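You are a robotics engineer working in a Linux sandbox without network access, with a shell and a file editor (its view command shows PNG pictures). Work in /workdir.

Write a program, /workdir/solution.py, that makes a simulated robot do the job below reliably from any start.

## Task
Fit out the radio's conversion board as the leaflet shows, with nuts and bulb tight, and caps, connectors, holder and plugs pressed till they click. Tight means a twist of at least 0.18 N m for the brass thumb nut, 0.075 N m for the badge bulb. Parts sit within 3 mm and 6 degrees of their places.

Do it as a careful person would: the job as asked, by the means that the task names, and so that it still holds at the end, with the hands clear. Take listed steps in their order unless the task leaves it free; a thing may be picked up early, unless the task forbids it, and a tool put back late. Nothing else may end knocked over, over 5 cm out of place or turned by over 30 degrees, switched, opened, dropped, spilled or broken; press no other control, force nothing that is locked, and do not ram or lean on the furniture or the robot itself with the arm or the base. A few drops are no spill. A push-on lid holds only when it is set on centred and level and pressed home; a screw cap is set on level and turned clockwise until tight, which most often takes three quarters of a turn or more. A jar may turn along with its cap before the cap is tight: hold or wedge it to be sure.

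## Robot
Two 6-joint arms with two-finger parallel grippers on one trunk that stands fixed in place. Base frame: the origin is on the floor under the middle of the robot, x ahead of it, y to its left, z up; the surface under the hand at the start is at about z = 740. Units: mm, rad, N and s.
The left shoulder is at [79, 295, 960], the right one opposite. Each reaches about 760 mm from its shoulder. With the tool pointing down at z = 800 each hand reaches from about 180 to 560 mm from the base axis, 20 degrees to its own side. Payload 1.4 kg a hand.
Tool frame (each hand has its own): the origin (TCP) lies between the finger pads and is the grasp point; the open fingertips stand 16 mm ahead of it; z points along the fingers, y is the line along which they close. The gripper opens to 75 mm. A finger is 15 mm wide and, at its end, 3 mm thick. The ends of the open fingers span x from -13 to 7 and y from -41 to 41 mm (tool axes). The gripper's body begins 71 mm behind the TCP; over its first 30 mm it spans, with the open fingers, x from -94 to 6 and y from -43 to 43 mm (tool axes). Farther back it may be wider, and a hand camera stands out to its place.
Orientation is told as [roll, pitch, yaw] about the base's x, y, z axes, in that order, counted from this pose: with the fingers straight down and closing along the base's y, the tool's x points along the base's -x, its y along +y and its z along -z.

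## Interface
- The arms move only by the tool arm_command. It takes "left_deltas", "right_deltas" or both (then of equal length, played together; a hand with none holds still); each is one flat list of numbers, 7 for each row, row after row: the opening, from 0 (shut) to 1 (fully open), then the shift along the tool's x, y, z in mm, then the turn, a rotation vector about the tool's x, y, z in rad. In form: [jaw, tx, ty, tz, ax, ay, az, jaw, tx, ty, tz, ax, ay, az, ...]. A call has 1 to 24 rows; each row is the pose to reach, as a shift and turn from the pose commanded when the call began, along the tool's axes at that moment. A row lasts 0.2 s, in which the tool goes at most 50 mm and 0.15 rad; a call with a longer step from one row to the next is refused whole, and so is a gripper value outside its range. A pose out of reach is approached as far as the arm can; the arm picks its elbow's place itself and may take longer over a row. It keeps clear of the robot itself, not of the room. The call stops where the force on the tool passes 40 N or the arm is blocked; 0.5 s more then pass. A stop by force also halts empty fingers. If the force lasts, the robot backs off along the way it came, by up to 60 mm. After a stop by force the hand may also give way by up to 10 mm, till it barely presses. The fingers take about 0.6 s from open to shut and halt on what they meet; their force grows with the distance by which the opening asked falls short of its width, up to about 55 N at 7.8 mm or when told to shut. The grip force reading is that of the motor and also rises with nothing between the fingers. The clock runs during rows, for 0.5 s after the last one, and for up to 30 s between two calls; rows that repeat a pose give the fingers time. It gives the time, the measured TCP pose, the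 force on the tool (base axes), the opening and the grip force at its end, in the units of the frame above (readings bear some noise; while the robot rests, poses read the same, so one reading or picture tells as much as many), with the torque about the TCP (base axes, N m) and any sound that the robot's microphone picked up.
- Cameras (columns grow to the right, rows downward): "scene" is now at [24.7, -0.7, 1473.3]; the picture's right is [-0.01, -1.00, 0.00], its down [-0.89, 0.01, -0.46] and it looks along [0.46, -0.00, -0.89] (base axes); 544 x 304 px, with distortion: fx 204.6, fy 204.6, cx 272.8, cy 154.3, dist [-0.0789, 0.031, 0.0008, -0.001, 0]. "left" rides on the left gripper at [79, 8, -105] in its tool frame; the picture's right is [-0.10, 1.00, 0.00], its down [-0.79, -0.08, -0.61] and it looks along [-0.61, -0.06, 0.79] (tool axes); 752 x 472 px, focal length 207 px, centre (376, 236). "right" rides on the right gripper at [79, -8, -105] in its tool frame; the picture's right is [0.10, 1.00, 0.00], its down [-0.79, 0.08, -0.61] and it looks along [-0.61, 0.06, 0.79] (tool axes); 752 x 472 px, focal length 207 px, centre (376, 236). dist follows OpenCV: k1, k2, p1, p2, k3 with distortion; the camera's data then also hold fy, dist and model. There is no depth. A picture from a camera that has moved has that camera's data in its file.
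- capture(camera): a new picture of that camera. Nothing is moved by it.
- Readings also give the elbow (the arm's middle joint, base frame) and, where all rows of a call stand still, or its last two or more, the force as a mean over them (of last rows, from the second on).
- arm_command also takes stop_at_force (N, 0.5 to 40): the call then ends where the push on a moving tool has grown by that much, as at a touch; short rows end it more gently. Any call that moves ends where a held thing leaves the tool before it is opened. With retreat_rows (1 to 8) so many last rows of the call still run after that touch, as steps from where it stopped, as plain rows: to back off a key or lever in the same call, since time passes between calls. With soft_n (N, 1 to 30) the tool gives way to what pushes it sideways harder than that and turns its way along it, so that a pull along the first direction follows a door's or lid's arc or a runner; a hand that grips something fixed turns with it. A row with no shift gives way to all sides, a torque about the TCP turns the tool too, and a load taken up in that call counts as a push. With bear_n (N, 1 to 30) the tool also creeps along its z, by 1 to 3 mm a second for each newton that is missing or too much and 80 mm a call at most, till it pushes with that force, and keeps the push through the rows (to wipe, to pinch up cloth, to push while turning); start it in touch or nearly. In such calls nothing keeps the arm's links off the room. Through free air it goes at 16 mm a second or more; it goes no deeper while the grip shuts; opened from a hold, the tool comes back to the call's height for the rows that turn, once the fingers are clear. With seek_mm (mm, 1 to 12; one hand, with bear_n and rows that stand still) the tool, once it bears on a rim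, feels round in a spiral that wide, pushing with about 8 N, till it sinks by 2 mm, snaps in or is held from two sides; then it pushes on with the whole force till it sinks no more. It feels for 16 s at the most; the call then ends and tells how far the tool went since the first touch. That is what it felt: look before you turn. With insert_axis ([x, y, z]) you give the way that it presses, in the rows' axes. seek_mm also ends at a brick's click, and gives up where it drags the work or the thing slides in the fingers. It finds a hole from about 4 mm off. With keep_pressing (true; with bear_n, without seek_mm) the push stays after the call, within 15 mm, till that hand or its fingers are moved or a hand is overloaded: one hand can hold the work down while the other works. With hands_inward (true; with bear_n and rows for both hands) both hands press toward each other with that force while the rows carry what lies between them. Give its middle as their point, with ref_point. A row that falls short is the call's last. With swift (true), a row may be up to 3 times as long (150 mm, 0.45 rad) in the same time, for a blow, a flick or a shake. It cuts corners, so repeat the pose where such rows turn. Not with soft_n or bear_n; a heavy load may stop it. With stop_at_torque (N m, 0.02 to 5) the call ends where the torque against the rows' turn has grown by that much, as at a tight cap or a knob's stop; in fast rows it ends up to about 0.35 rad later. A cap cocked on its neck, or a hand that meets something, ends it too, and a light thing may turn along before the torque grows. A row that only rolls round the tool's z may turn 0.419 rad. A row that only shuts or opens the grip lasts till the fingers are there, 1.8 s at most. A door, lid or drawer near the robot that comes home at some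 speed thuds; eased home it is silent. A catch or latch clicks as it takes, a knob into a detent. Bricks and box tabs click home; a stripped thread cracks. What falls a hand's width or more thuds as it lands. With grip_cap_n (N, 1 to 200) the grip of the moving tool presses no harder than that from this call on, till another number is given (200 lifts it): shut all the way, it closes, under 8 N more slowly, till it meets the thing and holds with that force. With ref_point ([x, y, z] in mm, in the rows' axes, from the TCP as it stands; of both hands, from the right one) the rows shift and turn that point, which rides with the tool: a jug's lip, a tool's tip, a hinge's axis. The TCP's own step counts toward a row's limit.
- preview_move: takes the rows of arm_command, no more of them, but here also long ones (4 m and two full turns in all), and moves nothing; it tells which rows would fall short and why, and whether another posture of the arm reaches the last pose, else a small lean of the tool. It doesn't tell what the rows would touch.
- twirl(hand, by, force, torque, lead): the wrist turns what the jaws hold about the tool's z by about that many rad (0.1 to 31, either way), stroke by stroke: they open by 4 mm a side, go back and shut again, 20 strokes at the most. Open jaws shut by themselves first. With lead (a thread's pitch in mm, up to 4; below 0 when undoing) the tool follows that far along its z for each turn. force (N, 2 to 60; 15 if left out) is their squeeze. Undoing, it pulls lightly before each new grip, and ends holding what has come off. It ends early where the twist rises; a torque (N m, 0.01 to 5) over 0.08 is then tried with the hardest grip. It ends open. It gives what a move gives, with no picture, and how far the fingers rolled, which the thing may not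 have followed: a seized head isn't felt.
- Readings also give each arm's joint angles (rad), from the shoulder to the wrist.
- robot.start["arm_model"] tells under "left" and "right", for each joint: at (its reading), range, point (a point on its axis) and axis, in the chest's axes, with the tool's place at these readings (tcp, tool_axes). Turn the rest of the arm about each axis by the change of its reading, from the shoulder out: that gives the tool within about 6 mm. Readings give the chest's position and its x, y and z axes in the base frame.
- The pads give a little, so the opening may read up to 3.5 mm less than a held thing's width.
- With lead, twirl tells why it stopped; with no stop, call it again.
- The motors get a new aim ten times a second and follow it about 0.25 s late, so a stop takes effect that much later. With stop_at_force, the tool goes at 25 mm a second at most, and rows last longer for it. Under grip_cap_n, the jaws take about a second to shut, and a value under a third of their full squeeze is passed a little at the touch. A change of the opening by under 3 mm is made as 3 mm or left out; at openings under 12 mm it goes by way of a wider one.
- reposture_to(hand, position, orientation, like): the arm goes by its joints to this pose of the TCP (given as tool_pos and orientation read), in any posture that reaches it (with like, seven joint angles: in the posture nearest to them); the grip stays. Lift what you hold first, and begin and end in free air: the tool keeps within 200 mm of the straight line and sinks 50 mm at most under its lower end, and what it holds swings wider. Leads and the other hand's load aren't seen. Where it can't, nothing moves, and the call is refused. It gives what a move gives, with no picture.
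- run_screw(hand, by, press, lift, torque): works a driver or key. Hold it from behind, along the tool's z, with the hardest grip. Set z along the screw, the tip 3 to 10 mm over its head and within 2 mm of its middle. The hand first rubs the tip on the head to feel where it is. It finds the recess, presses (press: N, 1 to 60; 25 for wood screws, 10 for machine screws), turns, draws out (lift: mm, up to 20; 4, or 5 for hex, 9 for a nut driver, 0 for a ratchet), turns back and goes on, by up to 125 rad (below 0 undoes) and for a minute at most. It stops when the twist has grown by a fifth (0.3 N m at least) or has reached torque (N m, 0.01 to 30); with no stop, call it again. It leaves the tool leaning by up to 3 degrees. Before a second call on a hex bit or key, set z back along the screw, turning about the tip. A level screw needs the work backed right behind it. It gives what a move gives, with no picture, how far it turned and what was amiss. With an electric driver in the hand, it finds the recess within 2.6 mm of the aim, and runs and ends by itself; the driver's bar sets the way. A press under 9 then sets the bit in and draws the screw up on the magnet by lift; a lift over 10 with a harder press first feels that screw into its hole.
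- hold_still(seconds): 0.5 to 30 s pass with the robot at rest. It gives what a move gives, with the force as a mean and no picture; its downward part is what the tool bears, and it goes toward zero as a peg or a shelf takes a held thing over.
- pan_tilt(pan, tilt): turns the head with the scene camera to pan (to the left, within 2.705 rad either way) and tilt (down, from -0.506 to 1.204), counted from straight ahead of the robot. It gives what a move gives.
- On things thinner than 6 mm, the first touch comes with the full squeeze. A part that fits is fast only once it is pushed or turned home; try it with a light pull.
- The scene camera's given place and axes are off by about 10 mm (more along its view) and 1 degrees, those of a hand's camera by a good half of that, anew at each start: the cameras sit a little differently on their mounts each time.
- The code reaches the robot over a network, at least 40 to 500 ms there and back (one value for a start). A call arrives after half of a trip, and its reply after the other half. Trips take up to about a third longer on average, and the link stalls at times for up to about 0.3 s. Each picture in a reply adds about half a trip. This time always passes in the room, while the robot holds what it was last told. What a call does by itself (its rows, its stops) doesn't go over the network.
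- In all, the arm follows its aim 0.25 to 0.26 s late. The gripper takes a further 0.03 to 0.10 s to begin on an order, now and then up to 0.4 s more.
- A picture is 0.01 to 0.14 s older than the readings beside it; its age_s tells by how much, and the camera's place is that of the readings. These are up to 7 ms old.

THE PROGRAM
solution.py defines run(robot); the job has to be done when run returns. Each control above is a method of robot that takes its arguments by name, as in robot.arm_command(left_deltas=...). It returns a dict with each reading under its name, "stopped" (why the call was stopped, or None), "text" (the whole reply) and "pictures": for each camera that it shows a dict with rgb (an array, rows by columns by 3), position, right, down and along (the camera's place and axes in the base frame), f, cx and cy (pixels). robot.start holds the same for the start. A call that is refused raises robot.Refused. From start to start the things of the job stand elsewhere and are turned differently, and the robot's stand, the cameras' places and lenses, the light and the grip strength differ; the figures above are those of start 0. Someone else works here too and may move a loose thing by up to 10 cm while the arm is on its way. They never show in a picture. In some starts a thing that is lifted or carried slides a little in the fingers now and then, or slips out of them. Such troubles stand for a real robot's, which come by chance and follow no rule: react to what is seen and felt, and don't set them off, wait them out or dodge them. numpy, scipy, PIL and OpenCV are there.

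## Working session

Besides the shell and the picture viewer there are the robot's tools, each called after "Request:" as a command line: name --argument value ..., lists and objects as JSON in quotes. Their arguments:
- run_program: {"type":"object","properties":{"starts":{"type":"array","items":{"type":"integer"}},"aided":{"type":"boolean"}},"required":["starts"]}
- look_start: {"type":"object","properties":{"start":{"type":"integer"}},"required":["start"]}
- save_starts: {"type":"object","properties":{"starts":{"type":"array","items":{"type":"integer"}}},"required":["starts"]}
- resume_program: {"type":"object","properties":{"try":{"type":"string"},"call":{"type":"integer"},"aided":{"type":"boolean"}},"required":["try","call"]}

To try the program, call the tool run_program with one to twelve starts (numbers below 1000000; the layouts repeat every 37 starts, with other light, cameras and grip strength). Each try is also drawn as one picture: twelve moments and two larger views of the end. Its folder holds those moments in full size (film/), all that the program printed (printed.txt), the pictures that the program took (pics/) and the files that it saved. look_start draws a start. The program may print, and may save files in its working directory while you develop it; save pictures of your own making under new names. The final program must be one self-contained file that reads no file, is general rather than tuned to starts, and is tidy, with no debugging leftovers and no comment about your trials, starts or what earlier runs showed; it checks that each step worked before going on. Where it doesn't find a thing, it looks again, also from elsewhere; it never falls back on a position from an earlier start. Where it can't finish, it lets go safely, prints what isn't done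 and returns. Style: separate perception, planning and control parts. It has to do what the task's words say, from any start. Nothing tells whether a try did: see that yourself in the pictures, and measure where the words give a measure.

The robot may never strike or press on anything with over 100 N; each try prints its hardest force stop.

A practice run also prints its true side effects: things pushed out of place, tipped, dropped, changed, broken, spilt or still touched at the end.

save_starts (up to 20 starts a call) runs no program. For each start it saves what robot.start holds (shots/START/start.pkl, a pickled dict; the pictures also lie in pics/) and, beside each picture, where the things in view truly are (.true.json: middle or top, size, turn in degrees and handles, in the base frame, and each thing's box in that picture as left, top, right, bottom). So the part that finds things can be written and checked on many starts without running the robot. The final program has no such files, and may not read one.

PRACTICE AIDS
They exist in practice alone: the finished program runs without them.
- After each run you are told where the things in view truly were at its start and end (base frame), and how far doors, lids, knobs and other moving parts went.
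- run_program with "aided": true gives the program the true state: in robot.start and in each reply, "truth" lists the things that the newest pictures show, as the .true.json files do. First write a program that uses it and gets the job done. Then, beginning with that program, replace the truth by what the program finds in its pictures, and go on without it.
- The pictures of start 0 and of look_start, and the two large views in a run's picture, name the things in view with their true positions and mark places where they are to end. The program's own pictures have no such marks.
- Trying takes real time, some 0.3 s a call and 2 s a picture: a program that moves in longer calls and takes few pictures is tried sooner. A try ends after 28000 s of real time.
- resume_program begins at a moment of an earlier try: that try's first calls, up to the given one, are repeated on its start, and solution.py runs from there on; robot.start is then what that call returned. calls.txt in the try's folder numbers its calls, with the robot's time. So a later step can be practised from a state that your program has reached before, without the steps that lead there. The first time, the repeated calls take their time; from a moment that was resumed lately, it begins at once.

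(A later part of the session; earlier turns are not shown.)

Request:
run_program --starts '[320,321,322,323,324,325,326,327,328,329]'

```text
start 320: the program ran to its end; ended at 1096 s after 533 calls; force stops 0; side effects: none; picture: runs/071_start320/film.png
truly, at the start (base frame, mm): conversion board middle [525.0, -70.0, 778.0], turned -90.0 degrees; red amplifier module middle [608.0, -351.0, 751.0], turned 4.0 degrees; white spacer middle [432.0, -317.0, 747.0], turned 138.0 degrees; white spacer middle [469.0, -309.0, 747.0], turned -3.0 degrees; white spacer middle [333.0, -232.0, 747.0], turned -52.0 degrees; white spacer middle [500.0, -436.0, 747.0], turned -26.0 degrees; black power supply middle [637.0, 165.0, 756.0], turned -98.0 degrees; wooden clamp bar middle [436.0, 212.0, 746.0], turned -100.0 degrees; black post cap middle [452.0, -258.0, 746.0], turned 137.0 degrees; black post cap middle [491.0, -490.0, 746.0], turned 59.0 degrees; black post cap middle [384.0, -379.0, 746.0], turned -117.0 degrees; black post cap middle [656.0, -251.0, 746.0], turned -129.0 degrees; green terminal block middle [408.0, -244.0, 746.0], turned -67.0 degrees; green terminal block middle [393.0, -320.0, 746.0], turned 55.0 degrees; brass thumb nut middle [564.0, 121.0, 747.0], turned -143.0 degrees; brass thumb nut middle [418.0, 96.0, 747.0], turned -3.0 degrees
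truly, at the end (base frame, mm): conversion board middle [525.0, -70.0, 778.0], turned -90.0 degrees; red amplifier module middle [463.0, -13.0, 781.0], turned -85.0 degrees; white spacer middle [513.0, -57.0, 762.0], turned 158.0 degrees; black power supply middle [637.0, 165.0, 756.0], turned -98.0 degrees; wooden clamp bar middle [436.0, 212.0, 746.0], turned -100.0 degrees; black post cap middle [452.0, -258.0, 746.0], turned 137.0 degrees; black post cap middle [491.0, -490.0, 746.0], turned 59.0 degrees; black post cap middle [384.0, -379.0, 746.0], turned -117.0 degrees; black post cap middle [656.0, -251.0, 746.0], turned -129.0 degrees; green terminal block middle [408.0, -244.0, 746.0], turned -67.0 degrees; green terminal block middle [393.0, -320.0, 746.0], turned 55.0 degrees; brass thumb nut middle [564.0, 121.0, 747.0], turned -143.0 degrees; brass thumb nut middle [418.0, 96.0, 747.0], turned -3.0 degrees; green lever connector middle [464.0, 122.0, 747.0], turned -108.0 degrees; green lever connector middle [372.0, 272.0, 747.0], turned 176.0 degrees; badge lamp holder middle [361.0, -13.0, 753.0], turned 24.0 degrees
Stopped: no amplifier is to be found.
Not done: amplifier, cap, cap, cap, cap, terminal block, terminal block, power supply, clamp bar, thumb nut, thumb nut, plug, lever connector, lever connector, lamp holder, bulb.

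start 321: the program ran to its end; ended at 2060 s after 1151 calls; force stops 0; side effects: none; picture: runs/071_start321/film.png
truly, at the start (base frame, mm): conversion board middle [575.0, 80.0, 778.0], turned -90.0 degrees; red amplifier module middle [650.0, -205.0, 751.0], turned -104.0 degrees; white spacer middle [459.0, -216.0, 747.0], turned 57.0 degrees; white spacer middle [419.0, 96.0, 747.0], turned 9.0 degrees; white spacer middle [430.0, -152.0, 747.0], turned -2.0 degrees; white spacer middle [651.0, -116.0, 747.0], turned 111.0 degrees; black power supply middle [688.0, 298.0, 756.0], turned -176.0 degrees; wooden clamp bar middle [507.0, 286.0, 746.0], turned -61.0 degrees; black post cap middle [471.0, -98.0, 746.0], turned 17.0 degrees; black post cap middle [396.0, -95.0, 746.0], turned 128.0 degrees; black post cap middle [565.0, -201.0, 746.0], turned 61.0 degrees; black post cap middle [427.0, -272.0, 746.0], turned 56.0 degrees; green terminal block middle [426.0, 151.0, 746.0], turned -93.0 degrees; green terminal block middle [518.0, -125.0, 746.0], turned 33.0 degrees; brass thumb nut middle [706.0, 175.0, 747.0], turned -93.0 degrees; brass thumb nut middle [389.0, 294.0, 747.0], turned -86.0 degrees
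truly, at the end (base frame, mm): conversion board middle [575.0, 80.0, 778.0], turned -90.0 degrees; red amplifier module middle [531.0, 142.0, 780.0], turned -90.0 degrees; white spacer middle [499.0, 94.0, 762.0], turned 100.0 degrees; white spacer middle [500.0, 191.0, 762.0], turned 56.0 degrees; white spacer middle [563.0, 93.0, 762.0], turned 142.0 degrees; black power supply middle [628.0, 142.0, 771.0], turned -91.0 degrees; wooden clamp bar middle [627.0, 138.0, 793.0], turned -90.0 degrees; black post cap middle [499.0, 94.0, 778.0], turned 149.0 degrees; black post cap middle [564.0, 191.0, 778.0], turned -127.0 degrees; black post cap middle [563.0, 93.0, 778.0], turned -48.0 degrees; black post cap middle [500.0, 192.0, 778.0], turned -39.0 degrees; green terminal block middle [504.0, 160.0, 782.0], turned 90.0 degrees; green terminal block middle [504.0, 124.0, 782.0], turned -90.0 degrees; brass thumb nut middle [593.0, 138.0, 806.0], turned 171.0 degrees; brass thumb nut middle [661.0, 138.0, 806.0], turned -146.0 degrees; green lever connector middle [523.0, 37.0, 762.0], turned 89.0 degrees
The board is fitted out.

start 322: the program ran to its end; ended at 1715 s after 1073 calls; force stops 0; side effects: none; picture: runs/071_start322/film.png
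truly, at the start (base frame, mm): conversion board middle [475.0, -20.0, 778.0], turned -90.0 degrees; red amplifier module middle [548.0, -292.0, 751.0], turned -86.0 degrees; white spacer middle [417.0, -250.0, 747.0], turned -1.0 degrees; white spacer middle [660.0, -353.0, 747.0], turned -2.0 degrees; white spacer middle [352.0, -275.0, 747.0], turned -111.0 degrees; white spacer middle [651.0, -315.0, 747.0], turned 115.0 degrees; black power supply middle [576.0, 246.0, 756.0], turned -98.0 degrees; wooden clamp bar middle [506.0, 185.0, 746.0], turned 0.0 degrees; black post cap middle [441.0, -378.0, 746.0], turned -37.0 degrees; black post cap middle [359.0, -183.0, 746.0], turned -166.0 degrees; black post cap middle [485.0, -200.0, 746.0], turned 119.0 degrees; black post cap middle [454.0, -279.0, 746.0], turned -52.0 degrees; green terminal block middle [399.0, -392.0, 746.0], turned -12.0 degrees; green terminal block middle [573.0, -179.0, 746.0], turned 95.0 degrees; brass thumb nut middle [428.0, 247.0, 747.0], turned 22.0 degrees; brass thumb nut middle [437.0, 154.0, 747.0], turned -114.0 degrees
truly, at the end (base frame, mm): conversion board middle [477.0, -19.0, 778.0], turned -90.0 degrees; red amplifier module middle [433.0, 43.0, 780.0], turned -90.0 degrees; white spacer middle [465.0, 92.0, 762.0], turned 27.0 degrees; white spacer middle [401.0, 92.0, 762.0], turned 85.0 degrees; white spacer middle [401.0, -6.0, 762.0], turned 175.0 degrees; black power supply middle [529.0, 42.0, 771.0], turned -91.0 degrees; wooden clamp bar middle [528.0, 39.0, 793.0], turned -92.0 degrees; black post cap middle [401.0, -6.0, 778.0], turned -45.0 degrees; black post cap middle [465.0, -6.0, 778.0], turned -84.0 degrees; black post cap middle [465.0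, 92.0, 778.0], turned -132.0 degrees; black post cap middle [401.0, 92.0, 778.0], turned 64.0 degrees; green terminal block middle [406.0, 25.0, 782.0], turned -89.0 degrees; green terminal block middle [406.0, 61.0, 782.0], turned -91.0 degrees; brass thumb nut middle [563.0, 38.0, 806.0], turned -12.0 degrees; brass thumb nut middle [495.0, 39.0, 806.0], turned 144.0 degrees; green lever connector middle [424.0, -119.0, 762.0], turned 89.0 degrees
The board is fitted out.

start 323: the program ran to its end; ended at 2172 s after 1255 calls; force stops 0; side effects: none; picture: runs/071_start323/film.png
truly, at the start (base frame, mm): conversion board middle [389.0, 95.0, 778.0], turned -88.0 degrees; red amplifier module middle [415.0, -171.0, 751.0], turned -139.0 degrees; white spacer middle [478.0, -263.0, 747.0], turned 109.0 degrees; white spacer middle [526.0, -160.0, 747.0], turned 75.0 degrees; white spacer middle [307.0, -350.0, 747.0], turned 95.0 degrees; white spacer middle [188.0, -114.0, 747.0], turned 130.0 degrees; black power supply middle [468.0, 323.0, 756.0], turned -90.0 degrees; wooden clamp bar middle [402.0, 316.0, 746.0], turned -21.0 degrees; black post cap middle [658.0, -106.0, 746.0], turned -50.0 degrees; black post cap middle [196.0, 162.0, 746.0], turned -93.0 degrees; black post cap middle [255.0, -90.0, 746.0], turned 178.0 degrees; black post cap middle [235.0, -148.0, 746.0], turned -17.0 degrees; green terminal block middle [274.0, -212.0, 746.0], turned 68.0 degrees; green terminal block middle [217.0, -205.0, 746.0], turned -103.0 degrees; brass thumb nut middle [245.0, 306.0, 747.0], turned 52.0 degrees; brass thumb nut middle [212.0, 210.0, 747.0], turned 148.0 degrees
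truly, at the end (base frame, mm): conversion board middle [390.0, 97.0, 778.0], turned -89.0 degrees; red amplifier module middle [344.0, 158.0, 780.0], turned -88.0 degrees; white spacer middle [377.0, 110.0, 762.0], turned 171.0 degrees; white spacer middle [313.0, 109.0, 762.0], turned -17.0 degrees; black power supply middle [441.0, 160.0, 771.0], turned -89.0 degrees; wooden clamp bar middle [441.0, 155.0, 793.0], turned -89.0 degrees; black post cap middle [377.0, 110.0, 778.0], turned -157.0 degrees; black post cap middle [375.0, 208.0, 778.0], turned 90.0 degrees; black post cap middle [311.0, 206.0, 778.0], turned 92.0 degrees; black post cap middle [313.0, 108.0, 778.0], turned -37.0 degrees; green terminal block middle [317.0, 175.0, 782.0], turned 91.0 degrees; green terminal block middle [318.0, 139.0, 782.0], turned 91.0 degrees; brass thumb nut middle [407.0, 155.0, 806.0], turned -111.0 degrees; brass thumb nut middle [475.0, 157.0, 806.0], turned -38.0 degrees; green lever connector middle [340.0, -4.0, 762.0], turned 91.0 degrees; green lever connector middle [339.0, 52.0, 762.0], turned -89.0 degrees
The board is fitted out.

start 324: the program ran to its end; ended at 1656 s after 1007 calls; force stops 0; side effects: none; picture: runs/071_start324/film.png
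truly, at the start (base frame, mm): conversion board middle [458.0, 43.0, 778.0], turned -91.0 degrees; red amplifier module middle [386.0, -279.0, 751.0], turned -163.0 degrees; white spacer middle [319.0, -174.0, 747.0], turned 7.0 degrees; white spacer middle [581.0, -32.0, 747.0], turned -52.0 degrees; white spacer middle [276.0, -25.0, 747.0], turned -135.0 degrees; white spacer middle [680.0, -263.0, 747.0], turned -1.0 degrees; black power supply middle [566.0, 260.0, 756.0], turned 140.0 degrees; wooden clamp bar middle [302.0, 357.0, 746.0], turned -168.0 degrees; black post cap middle [415.0, -197.0, 746.0], turned 28.0 degrees; black post cap middle [617.0, -40.0, 746.0], turned 62.0 degrees; black post cap middle [327.0, -143.0, 746.0], turned 76.0 degrees; black post cap middle [395.0, -414.0, 746.0], turned -32.0 degrees; green terminal block middle [272.0, -148.0, 746.0], turned 139.0 degrees; green terminal block middle [392.0, -154.0, 746.0], turned -135.0 degrees; brass thumb nut middle [397.0, 416.0, 747.0], turned -120.0 degrees; brass thumb nut middle [465.0, 321.0, 747.0], turned -14.0 degrees
truly, at the end (base frame, mm): conversion board middle [459.0, 43.0, 778.0], turned -92.0 degrees; red amplifier module middle [416.0, 106.0, 780.0], turned -92.0 degrees; white spacer middle [386.0, 156.0, 762.0], turned 19.0 degrees; white spacer middle [383.0, 59.0, 762.0], turned 58.0 degrees; black power supply middle [513.0, 104.0, 771.0], turned -92.0 degrees; wooden clamp bar middle [514.0, 100.0, 793.0], turned 88.0 degrees; black post cap middle [448.0, 56.0, 778.0], turned 65.0 degrees; black post cap middle [450.0, 154.0, 778.0], turned -30.0 degrees; black post cap middle [384.0, 58.0, 778.0], turned -66.0 degrees; black post cap middle [386.0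, 156.0, 778.0], turned -59.0 degrees; green terminal block middle [389.0, 89.0, 782.0], turned -92.0 degrees; green terminal block middle [390.0, 125.0, 782.0], turned -92.0 degrees; brass thumb nut middle [547.0, 99.0, 806.0], turned -17.0 degrees; brass thumb nut middle [479.0, 101.0, 806.0], turned -151.0 degrees; green lever connector middle [404.0, -55.0, 762.0], turned 89.0 degrees; green lever connector middle [406.0, 1.0, 762.0], turned -91.0 degrees
The board is fitted out.

start 325: the program ran to its end; ended at 2453 s after 1611 calls; force stops 0; side effects: none; picture: runs/071_start325/film.png
truly, at the start (base frame, mm): conversion board middle [555.0, -5.0, 778.0], turned -90.0 degrees; red amplifier module middle [660.0, -460.0, 751.0], turned 171.0 degrees; white spacer middle [459.0, -179.0, 747.0], turned -84.0 degrees; white spacer middle [413.0, -281.0, 747.0], turned -75.0 degrees; white spacer middle [499.0, -248.0, 747.0], turned -51.0 degrees; white spacer middle [619.0, -221.0, 747.0], turned -137.0 degrees; black power supply middle [658.0, 263.0, 756.0], turned -80.0 degrees; wooden clamp bar middle [582.0, 215.0, 746.0], turned 6.0 degrees; black post cap middle [394.0, 168.0, 746.0], turned 74.0 degrees; black post cap middle [558.0, -173.0, 746.0], turned 108.0 degrees; black post cap middle [413.0, -242.0, 746.0], turned -142.0 degrees; black post cap middle [620.0, -256.0, 746.0], turned 33.0 degrees; green terminal block middle [437.0, -346.0, 746.0], turned -139.0 degrees; green terminal block middle [415.0, 63.0, 746.0], turned 133.0 degrees; brass thumb nut middle [517.0, 171.0, 747.0], turned -161.0 degrees; brass thumb nut middle [758.0, 263.0, 747.0], turned -99.0 degrees
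truly, at the end (base frame, mm): conversion board middle [556.0, -6.0, 778.0], turned -90.0 degrees; red amplifier module middle [513.0, 57.0, 780.0], turned -90.0 degrees; white spacer middle [481.0, 7.0, 762.0], turned 168.0 degrees; white spacer middle [480.0, 105.0, 762.0], turned -139.0 degrees; white spacer middle [545.0, 8.0, 762.0], turned -108.0 degrees; black power supply middle [609.0, 58.0, 771.0], turned -90.0 degrees; wooden clamp bar middle [608.0, 53.0, 793.0], turned 90.0 degrees; black post cap middle [544.0, 7.0, 778.0], turned 158.0 degrees; black post cap middle [544.0, 105.0, 778.0], turned 17.0 degrees; black post cap middle [480.0, 7.0, 778.0], turned -94.0 degrees; black post cap middle [480.0, 105.0, 778.0], turned 165.0 degrees; green terminal block middle [486.0, 39.0, 782.0], turned -90.0 degrees; green terminal block middle [485.0, 75.0, 782.0], turned -89.0 degrees; brass thumb nut middle [642.0, 52.0, 806.0], turned 171.0 degrees; brass thumb nut middle [574.0, 52.0, 806.0], turned -130.0 degrees; green lever connector middle [504.0, -50.0, 762.0], turned -90.0 degrees
The board is fitted out.

start 326: the program ran to its end; ended at 1901 s after 1212 calls; force stops 0; side effects: none; picture: runs/071_start326/film.png
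truly, at the start (base frame, mm): conversion board middle [557.0, 0.0, 778.0], turned -91.0 degrees; red amplifier module middle [714.0, -295.0, 751.0], turned 95.0 degrees; white spacer middle [371.0, -181.0, 747.0], turned -118.0 degrees; white spacer middle [429.0, -261.0, 747.0], turned -15.0 degrees; white spacer middle [543.0, -358.0, 747.0], turned 92.0 degrees; white spacer middle [560.0, -204.0, 747.0], turned -2.0 degrees; black power supply middle [665.0, 254.0, 756.0], turned -78.0 degrees; wooden clamp bar middle [591.0, 201.0, 746.0], turned 7.0 degrees; black post cap middle [526.0, -294.0, 746.0], turned 92.0 degrees; black post cap middle [361.0, -228.0, 746.0], turned -10.0 degrees; black post cap middle [435.0, -188.0, 746.0], turned -150.0 degrees; green terminal block middle [427.0, -132.0, 746.0], turned -72.0 degrees; green terminal block middle [417.0, 138.0, 746.0], turned -81.0 degrees; brass thumb nut middle [500.0, 257.0, 747.0], turned -64.0 degrees; brass thumb nut middle [426.0, 265.0, 747.0], turned 50.0 degrees; green lever connector middle [392.0, 86.0, 747.0], turned -163.0 degrees
truly, at the end (base frame, mm): conversion board middle [558.0, 0.0, 778.0], turned -91.0 degrees; red amplifier module middle [515.0, 62.0, 780.0], turned -91.0 degrees; black power supply middle [612.0, 61.0, 771.0], turned -92.0 degrees; wooden clamp bar middle [612.0, 56.0, 793.0], turned 90.0 degrees; green terminal block middle [488.0, 44.0, 782.0], turned -92.0 degrees; brass thumb nut middle [577.0, 57.0, 806.0], turned -2.0 degrees; brass thumb nut middle [645.0, 56.0, 806.0], turned 68.0 degrees; green lever connector middle [506.0, -43.0, 762.0], turned 89.0 degrees; green lever connector middle [505.0, -99.0, 762.0], turned 89.0 degrees; badge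 lamp holder middle [607.0, -87.0, 779.0], turned -41.0 degrees; badge bulb middle [607.0, -88.0, 810.0], turned 70.0 degrees; brown test lead middle [425.0, -558.0, 743.0]; brown test plug middle [408.0, -644.0, 746.0], turned 0.0 degrees; brown test plug middle [442.0, -644.0, 746.0], turned 0.0 degrees; green test lead middle [494.0, -558.0, 743.0]; green test plug middle [477.0, -644.0, 746.0], turned 0.0 degrees
The board is fitted out.

start 327: the program ran to its end; ended at 2046 s after 1131 calls; force stops 0; side effects: none; picture: runs/071_start327/film.png
truly, at the start (base frame, mm): conversion board middle [536.0, 28.0, 778.0], turned -95.0 degrees; red amplifier module middle [587.0, -184.0, 751.0], turned 157.0 degrees; white spacer middle [389.0, -270.0, 747.0], turned 26.0 degrees; white spacer middle [633.0, -361.0, 747.0], turned -102.0 degrees; white spacer middle [500.0, -237.0, 747.0], turned 180.0 degrees; black power supply middle [619.0, 295.0, 756.0], turned -76.0 degrees; wooden clamp bar middle [399.0, 230.0, 746.0], turned 145.0 degrees; black post cap middle [632.0, -304.0, 746.0], turned -16.0 degrees; black post cap middle [301.0, 9.0, 746.0], turned 64.0 degrees; black post cap middle [477.0, -135.0, 746.0], turned 99.0 degrees; black post cap middle [597.0, -305.0, 746.0], turned -169.0 degrees; green terminal block middle [377.0, -150.0, 746.0], turned 80.0 degrees; green terminal block middle [323.0, 93.0, 746.0], turned -67.0 degrees; brass thumb nut middle [477.0, 412.0, 747.0], turned -176.0 degrees; brass thumb nut middle [330.0, 208.0, 747.0], turned -24.0 degrees; green lever connector middle [388.0, 57.0, 747.0], turned -140.0 degrees
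truly, at the end (base frame, mm): conversion board middle [536.0, 28.0, 778.0], turned -96.0 degrees; red amplifier module middle [498.0, 94.0, 780.0], turned -95.0 degrees; white spacer middle [471.0, 146.0, 762.0], turned 35.0 degrees; white spacer middle [461.0, 48.0, 762.0], turned -50.0 degrees; black power supply middle [594.0, 84.0, 771.0], turned -96.0 degrees; wooden clamp bar middle [593.0, 80.0, 793.0], turned 85.0 degrees; black post cap middle [462.0, 48.0, 778.0], turned -86.0 degrees; black post cap middle [535.0, 139.0, 778.0], turned -146.0 degrees; black post cap middle [471.0, 146.0, 778.0], turned 55.0 degrees; green terminal block middle [470.0, 79.0, 782.0], turned 85.0 degrees; green terminal block middle [473.0, 115.0, 782.0], turned 85.0 degrees; brass thumb nut middle [560.0, 84.0, 806.0], turned 33.0 degrees; brass thumb nut middle [627.0, 77.0, 806.0], turned 47.0 degrees; green lever connector middle [480.0, -11.0, 762.0], turned -95.0 degrees; green lever connector middle [474.0, -67.0, 762.0], turned -96.0 degrees; badge lamp holder middle [577.0, -62.0, 779.0], turned -117.0 degrees
The board is fitted out.

start 328: the program ran to its end; ended at 1095 s after 764 calls; force stops 0; side effects: cb holder on the floor; picture: runs/071_start328/film.png
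truly, at the start (base frame, mm): conversion board middle [513.0, 101.0, 778.0], turned -95.0 degrees; red amplifier module middle [636.0, -374.0, 751.0], turned -153.0 degrees; white spacer middle [368.0, 233.0, 747.0], turned 44.0 degrees; white spacer middle [460.0, -331.0, 747.0], turned -36.0 degrees; white spacer middle [368.0, -193.0, 747.0], turned 147.0 degrees; black power supply middle [557.0, 319.0, 756.0], turned -170.0 degrees; wooden clamp bar middle [408.0, 403.0, 746.0], turned -98.0 degrees; black post cap middle [563.0, -119.0, 746.0], turned 130.0 degrees; black post cap middle [350.0, 192.0, 746.0], turned -61.0 degrees; black post cap middle [381.0, -87.0, 746.0], turned 119.0 degrees; black post cap middle [529.0, -200.0, 746.0], turned -167.0 degrees; green terminal block middle [343.0, -151.0, 746.0], turned 3.0 degrees; green terminal block middle [447.0, -213.0, 746.0], turned -160.0 degrees; brass thumb nut middle [415.0, 464.0, 747.0], turned 84.0 degrees; brass thumb nut middle [666.0, 398.0, 747.0], turned -65.0 degrees; green lever connector middle [432.0, 287.0, 747.0], turned 161.0 degrees
truly, at the end (base frame, mm): conversion board middle [331.0, 387.0, 784.0], turned 100.0 degrees; red amplifier module middle [384.0, 333.0, 791.0], turned 100.0 degrees; black power supply middle [557.0, 319.0, 756.0], turned -170.0 degrees; black post cap middle [362.0, 279.0, 784.0], turned 85.0 degrees; black post cap middle [358.0, 170.0, 747.0], turned -61.0 degrees; black post cap middle [383.0, 133.0, 747.0], turned -3.0 degrees; green terminal block middle [343.0, -151.0, 746.0], turned 3.0 degrees; green terminal block middle [447.0, -213.0, 746.0], turned -160.0 degrees; brass thumb nut middle [666.0, 398.0, 747.0], turned -65.0 degrees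; green lever connector middle [441.0, 270.0, 747.0], turned 162.0 degrees; green lever connector middle [345.0, 94.0, 747.0], turned -133.0 degrees; badge bulb middle [466.0, -135.0, 750.0], turned -52.0 degrees; supply plug middle [507.0, 432.0, 746.0], turned -103.0 degrees; brown test lead middle [375.0, -508.0, 743.0]; brown test plug middle [358.0, -594.0, 746.0], turned 0.0 degrees; brown test plug middle [392.0, -594.0, 746.0], turned 0.0 degrees
Stopped: the board is not where it was.
Not done: cap, cap, cap, terminal block, terminal block, power supply, clamp bar, thumb nut, thumb nut, plug, lever connector, lever connector, lamp holder, bulb.

start 329: the program ran to its end; ended at 1958 s after 1166 calls; force stops 0; side effects: none; picture: runs/071_start329/film.png
truly, at the start (base frame, mm): conversion board middle [479.0, 34.0, 778.0], turned -90.0 degrees; red amplifier module middle [621.0, -279.0, 751.0], turned 180.0 degrees; white spacer middle [274.0, -42.0, 747.0], turned -49.0 degrees; white spacer middle [328.0, -220.0, 747.0], turned -7.0 degrees; white spacer middle [468.0, -349.0, 747.0], turned -30.0 degrees; black power supply middle [330.0, 390.0, 761.0], turned 90.0 degrees; wooden clamp bar middle [482.0, 269.0, 746.0], turned 2.0 degrees; black post cap middle [315.0, 140.0, 746.0], turned 100.0 degrees; black post cap middle [619.0, -185.0, 746.0], turned -83.0 degrees; black post cap middle [414.0, -152.0, 746.0], turned -108.0 degrees; black post cap middle [386.0, -192.0, 746.0], turned -69.0 degrees; green terminal block middle [401.0, 205.0, 746.0], turned -32.0 degrees; green terminal block middle [489.0, -408.0, 746.0], turned 63.0 degrees; brass thumb nut middle [316.0, 57.0, 747.0], turned -129.0 degrees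; brass thumb nut middle [527.0, 325.0, 747.0], turned -93.0 degrees; green lever connector middle [618.0, 187.0, 747.0], turned -120.0 degrees
truly, at the end (base frame, mm): conversion board middle [479.0, 34.0, 778.0], turned -90.0 degrees; red amplifier module middle [435.0, 96.0, 780.0], turned -90.0 degrees; white spacer middle [403.0, 145.0, 762.0], turned -52.0 degrees; black power supply middle [532.0, 97.0, 771.0], turned -90.0 degrees; wooden clamp bar middle [532.0, 92.0, 793.0], turned -90.0 degrees; green terminal block middle [408.0, 114.0, 782.0], turned -90.0 degrees; green terminal block middle [408.0, 78.0, 782.0], turned -90.0 degrees; brass thumb nut middle [565.0, 92.0, 806.0], turned 37.0 degrees; brass thumb nut middle [497.0, 92.0, 806.0], turned -101.0 degrees; green lever connector middle [427.0, -66.0, 762.0], turned -89.0 degrees; green lever connector middle [427.0, -10.0, 762.0], turned 90.0 degrees; badge lamp holder middle [529.0, -52.0, 779.0], turned -165.0 degrees; badge bulb middle [529.0, -52.0, 810.0], turned -162.0 degrees; brown test lead middle [325.0, -558.0, 743.0]; green test lead middle [394.0, -558.0, 743.0]; brown test plug middle [308.0, -644.0, 746.0], turned 0.0 degrees
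The board is fitted out.
```

```bash
cd /workdir; ls runs/071_start328 | head; ls runs/071_start328/pics | grep png | wc -l; ls runs/071_start328/pics | grep png | tr '\n' ' ' | sed 's/.png//g; s/_left/l/g; s/_right/r/g'; echo; sed -n '200,204p' runs/071_start328/calls.txt | cut -c1-300; cat dev/ps.py;  ls runs/071_start320/pics | grep png | tr '\n' ' ' | sed 's/.png//g; s/_left/l/g; s/_right/r/g'
```

```text
calls.txt
film
film.png
pics
printed.txt
solution.py
219
000l 000r 000_scene 005_scene 008l 010l 013l 016l 018l 021l 025r 028r 030r 033r 035r 038r 043l 047l 050l 052l 055l 057l 059l 062l 069r 075l 079r 082l 086r 090l 093r 097l 100l 106l 108l 114l 117l 121l 124l 126l 128l 130l 134l 137l 141l 144l 147l 149l 151l 154l 157l 160l 164r 167r 174r 177r 182r 186l 189l 192l 194l 196l 198l 202l 205l 208r 211r 216r 218r 220r 222r 225r 228r 231r 234r 238r 240r 242r 244r 247r 252r 255r 259l 261l 264l 267l 271l 274l 279l 282l 285l 288l 291l 293l 295l 305l 309r 311r 314r 317r 319r 324r 328r 331r 334r 337r 342r 346l 348l 351l 354l 356l 361l 364l 367r 370r 373r 376r 382r 386l 389l 392l 394l 396l 398l 407l 412l 418l 424l 433l 440l 445l 449l 452l 454l 457l 460l 462l 464l 466l 474l 478l 484l 490l 497l 506l 512l 516l 519r 521r 524r 531r 533r 539r 541r 544r 547r 550r 555r 557r 560l 564l 567l 569l 571l 573l 581l 587l 592l 597l 606l 613l 618l 622l 624l 626l 629l 634l 636l 638l 640l 647l 655l 661l 667l 676l 685l 690l 694l 696l 698l 701l 704l 706l 708l 710l 716l 720l 724l 728l 733l 740l 745l 749l 750l 755l 757l 772l 774l 789l 793l 797l 800l 802l 806l 811l 815l 817l 820_scene 
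200 326.2 s capture
201 328.0 s arm_command
202 329.4 s arm_command
203 330.6 s arm_command
204 330.7 s capture
# ps.py RUN name...  contact sheet of a plain run's pictures
import sys,cv2,numpy as np
out=[]
for n in sys.argv[2:]:
    side={'l':'left','r':'right'}[n[-1]]; im=cv2.imread(f'/workdir/runs/{sys.argv[1]}/pics/{int(n[:-1]):03d}_{side}.png'); c=cv2.resize(im[:400,100:652],(320,232),interpolation=cv2.INTER_AREA); c=(255*(c/255.)**0.7).astype('u1'); cv2.putText(c,n,(4,16),0,.55,(0,255,255),1); out.append(c)
while len(out)%4: out.append(0*out[0])
cv2.imwrite('/workdir/v/a.png',np.vstack([np.hstack(out[i:i+4]) for i in range(0,len(out),4)]))
000l 000r 000_scene 005_scene 009l 012l 014l 017l 020l 022l 028r 030r 033r 035r 038r 040r 043r 046r 050r 052r 058r 061r 064r 069r 071r 077r 080r 083r 087r 089r 091r 094r 098r 102r 104r 108r 111r 115r 119r 121r 123r 131r 134r 137r 140r 143r 146r 148r 150r 154r 158r 161r 164r 168r 170r 172r 174r 178r 181r 183r 186r 191r 193r 198r 201r 204r 207r 214l 219r 221r 223r 227l 229l 234r 236r 238r 240r 244l 246l 248l 250l 253r 256r 259l 262r 265r 267r 269r 272l 275l 278r 281l 284r 287r 289r 292l 295r 297r 301l 303l 305l 307l 309l 315r 317r 319r 321r 325l 329r 331r 333r 335r 337r 342l 344l 346l 349r 352r 357l 360r 362r 364r 370l 374r 376r 378r 380r 382r 387l 392r 395r 397r 401l 404r 407r 411l 415r 418l 420l 423r 425r 428l 431l 434r 436r 441l 444r 446r 450l 453r 455r 457r 459r 463l 466l 470l 473r 475r 479l 481l 484r 486r 492r 494r 496r 500l 504r 506r 511l 514r 518l 520l 524r 527r 532l 534l 537r 539r 544l 548r 550r 555l 558r 560r 562r 564r 567l 569l 572r 574r 578l 581l 584r 586r 
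```

View /workdir/runs/071_start328/film.png

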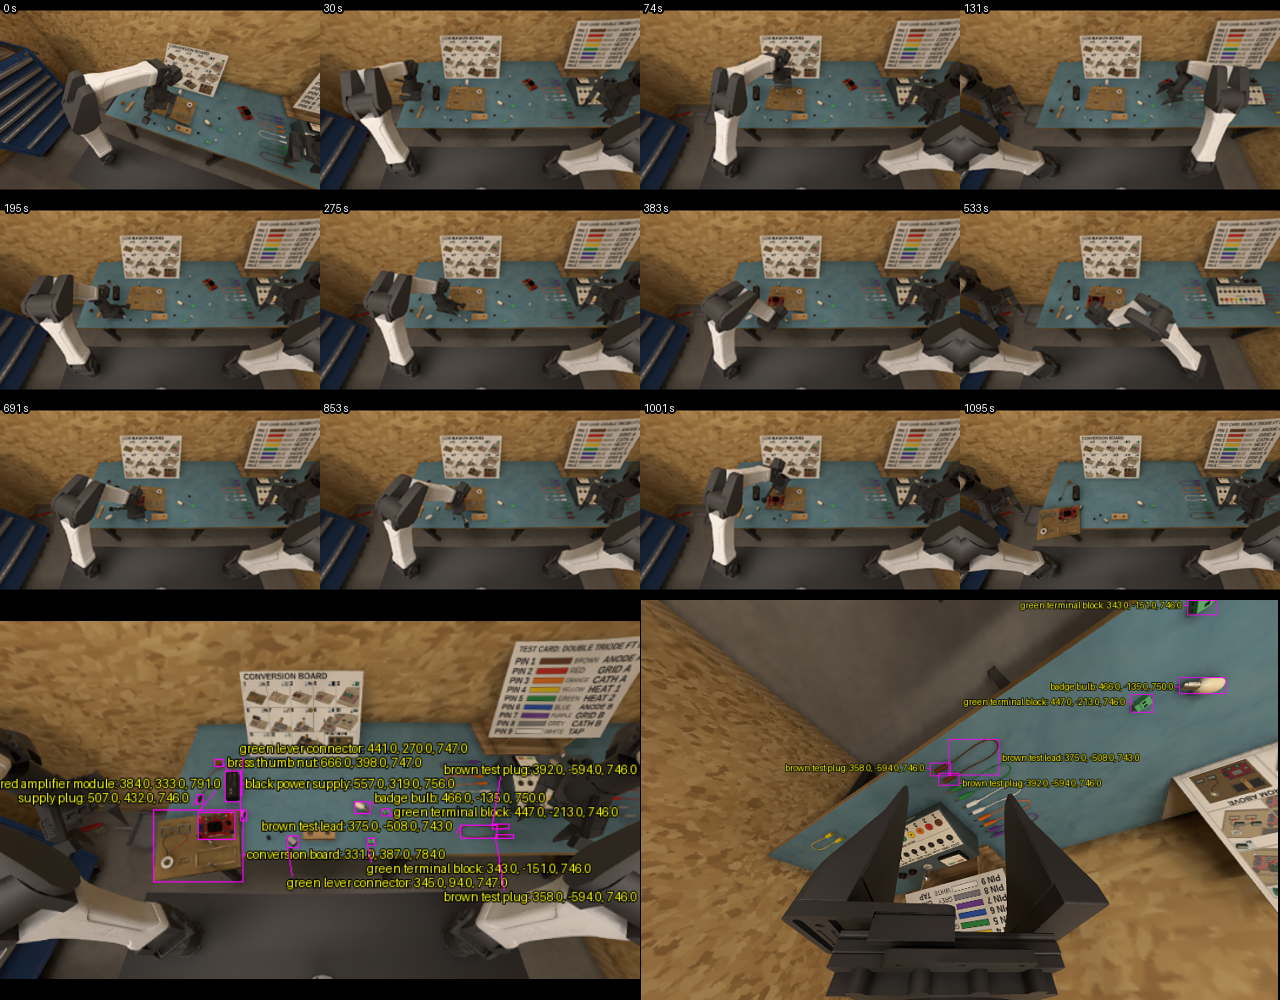

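```bash
cd /workdir/dev && python ps.py 071_start328 356l 361l 364l 394l 396l 398l 407l 412l 440l 445l 710l 716l 720l 724l 728l 733l 740l 745l 749l 750l 755l 757l 772l 774l; cp ../v/a.png ../v/b.png; python ps.py 071_start320 131r 134r 137r 140r 143r 146r 148r 150r 154r 158r 161r 164r 168r 170r 172r 174r 178r 181r 183r 186r
```

```text
(no output)
```

View /workdir/v/b.png

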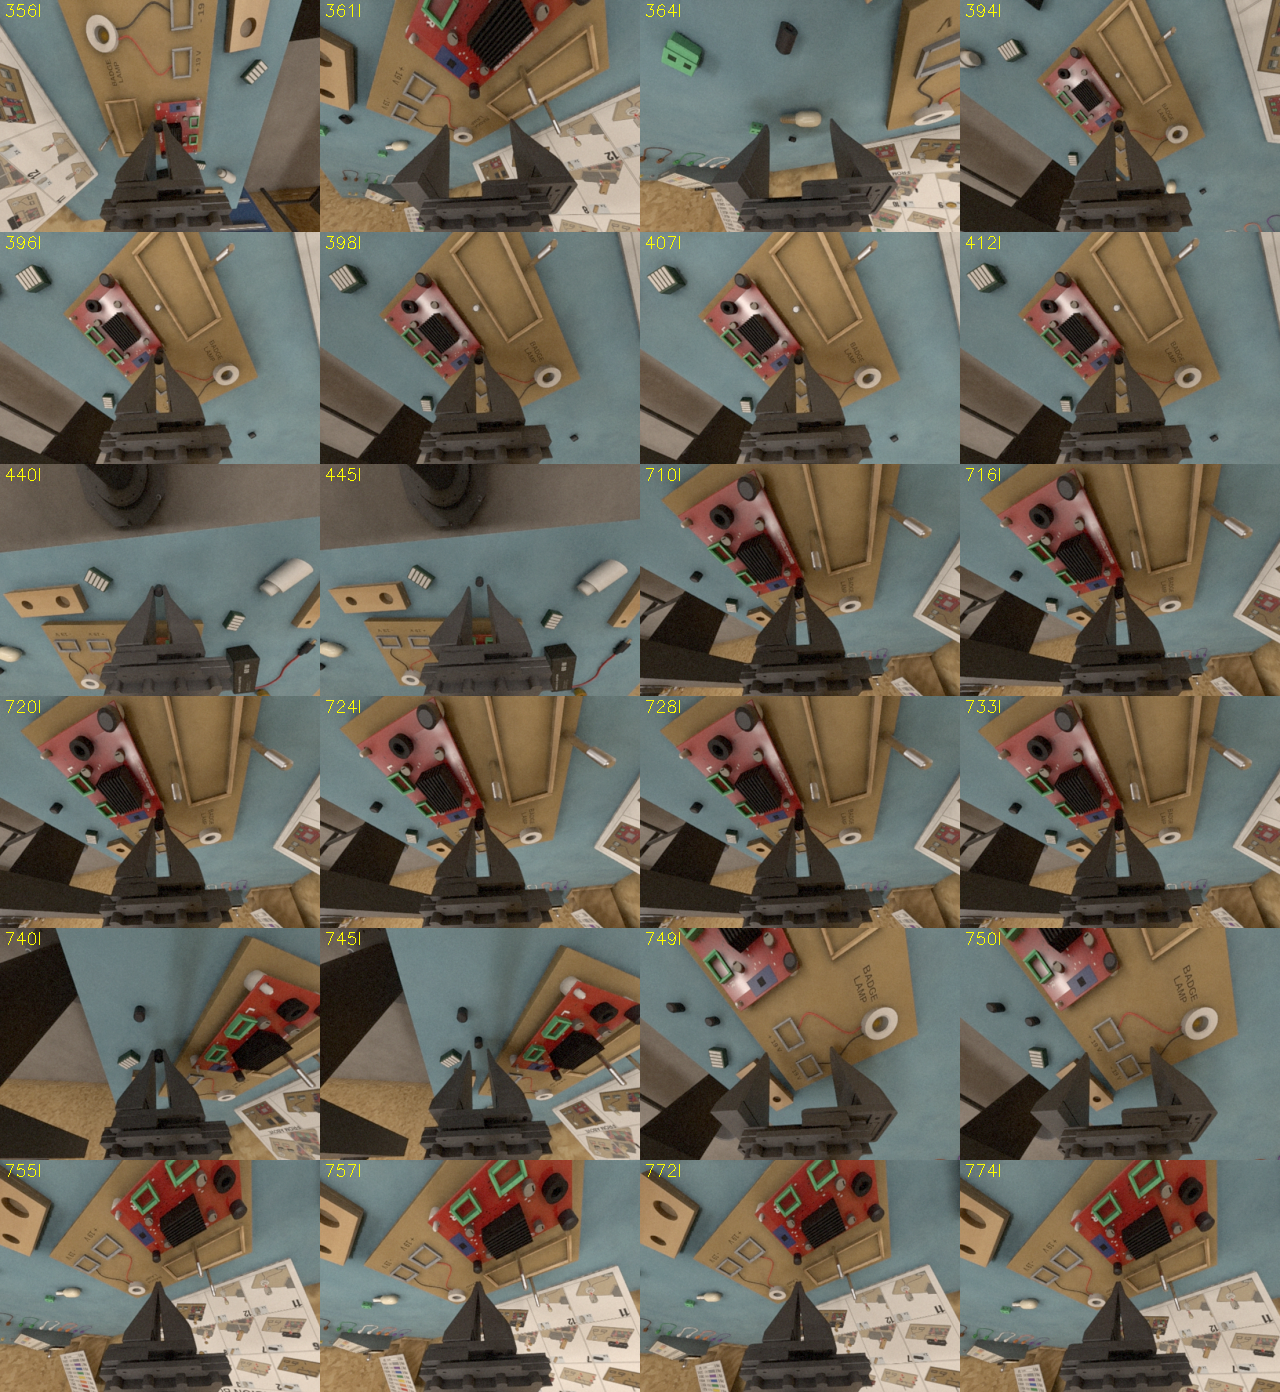

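View /workdir/v/a.png

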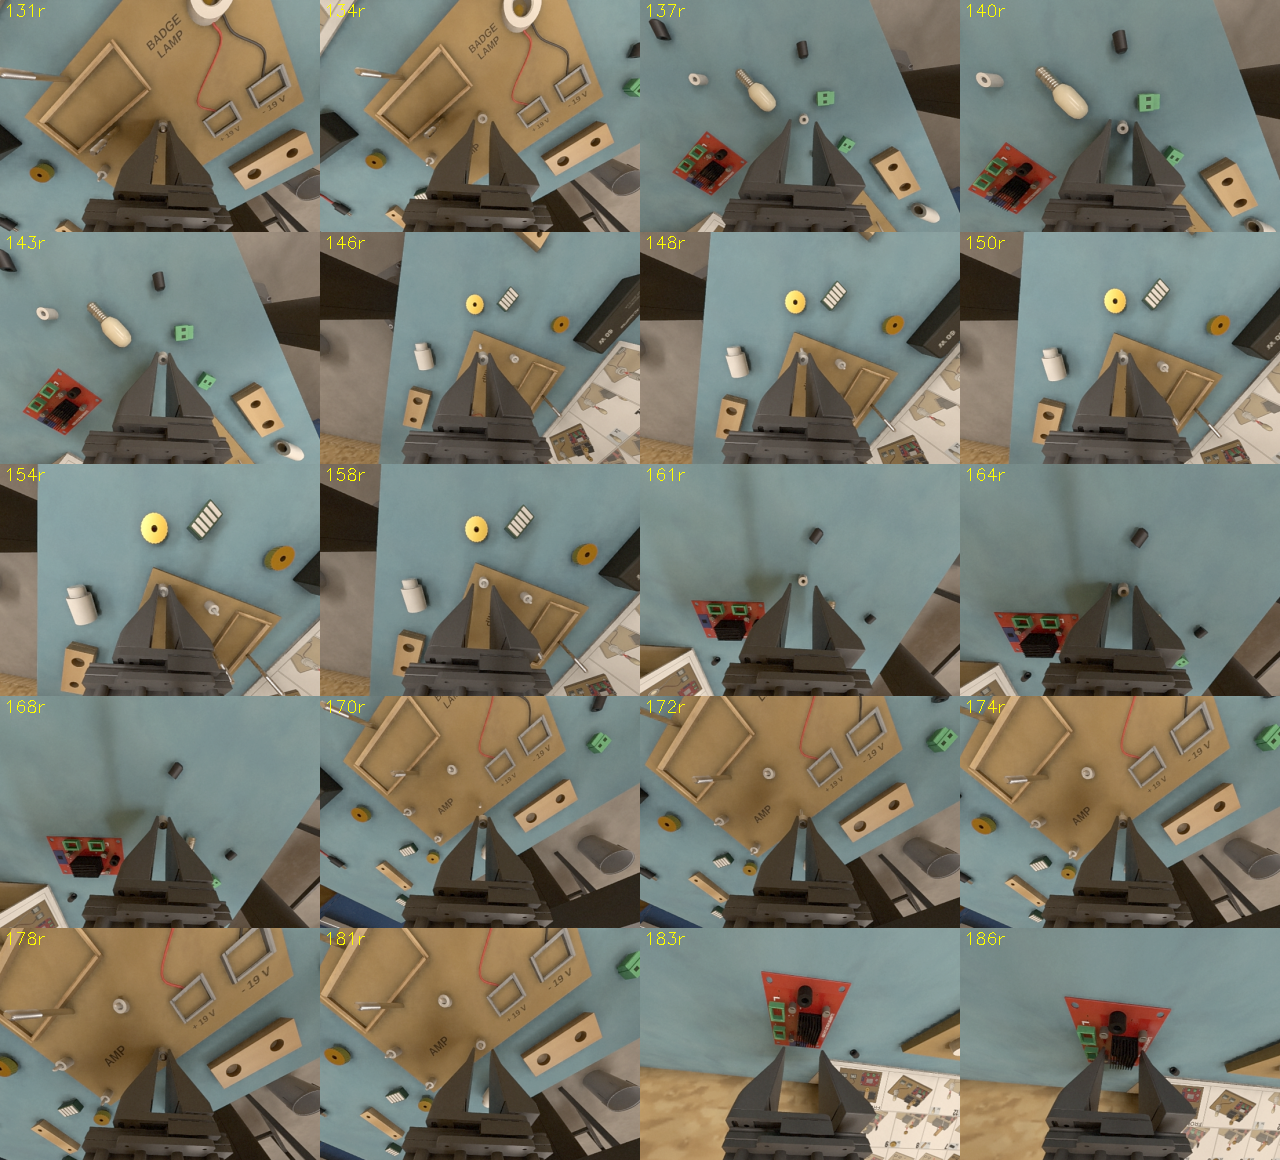

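```bash
cd /workdir/dev && python ps.py 071_start328 449l 466l 497l 506l 516l 573l 597l 606l 613l 618l 622l 624l 640l 667l 676l 685l 690l 694l 789l 793l 797l 800l 802l 806l 811l 815l 817l; cp ../v/a.png ../v/b.png; python ps.py 071_start320 191r 193r 198r 201r 204r 207r 214l 219r 221r 223r 227l 229l 234r 236r 238r 240r
```

```text
(no output)
```

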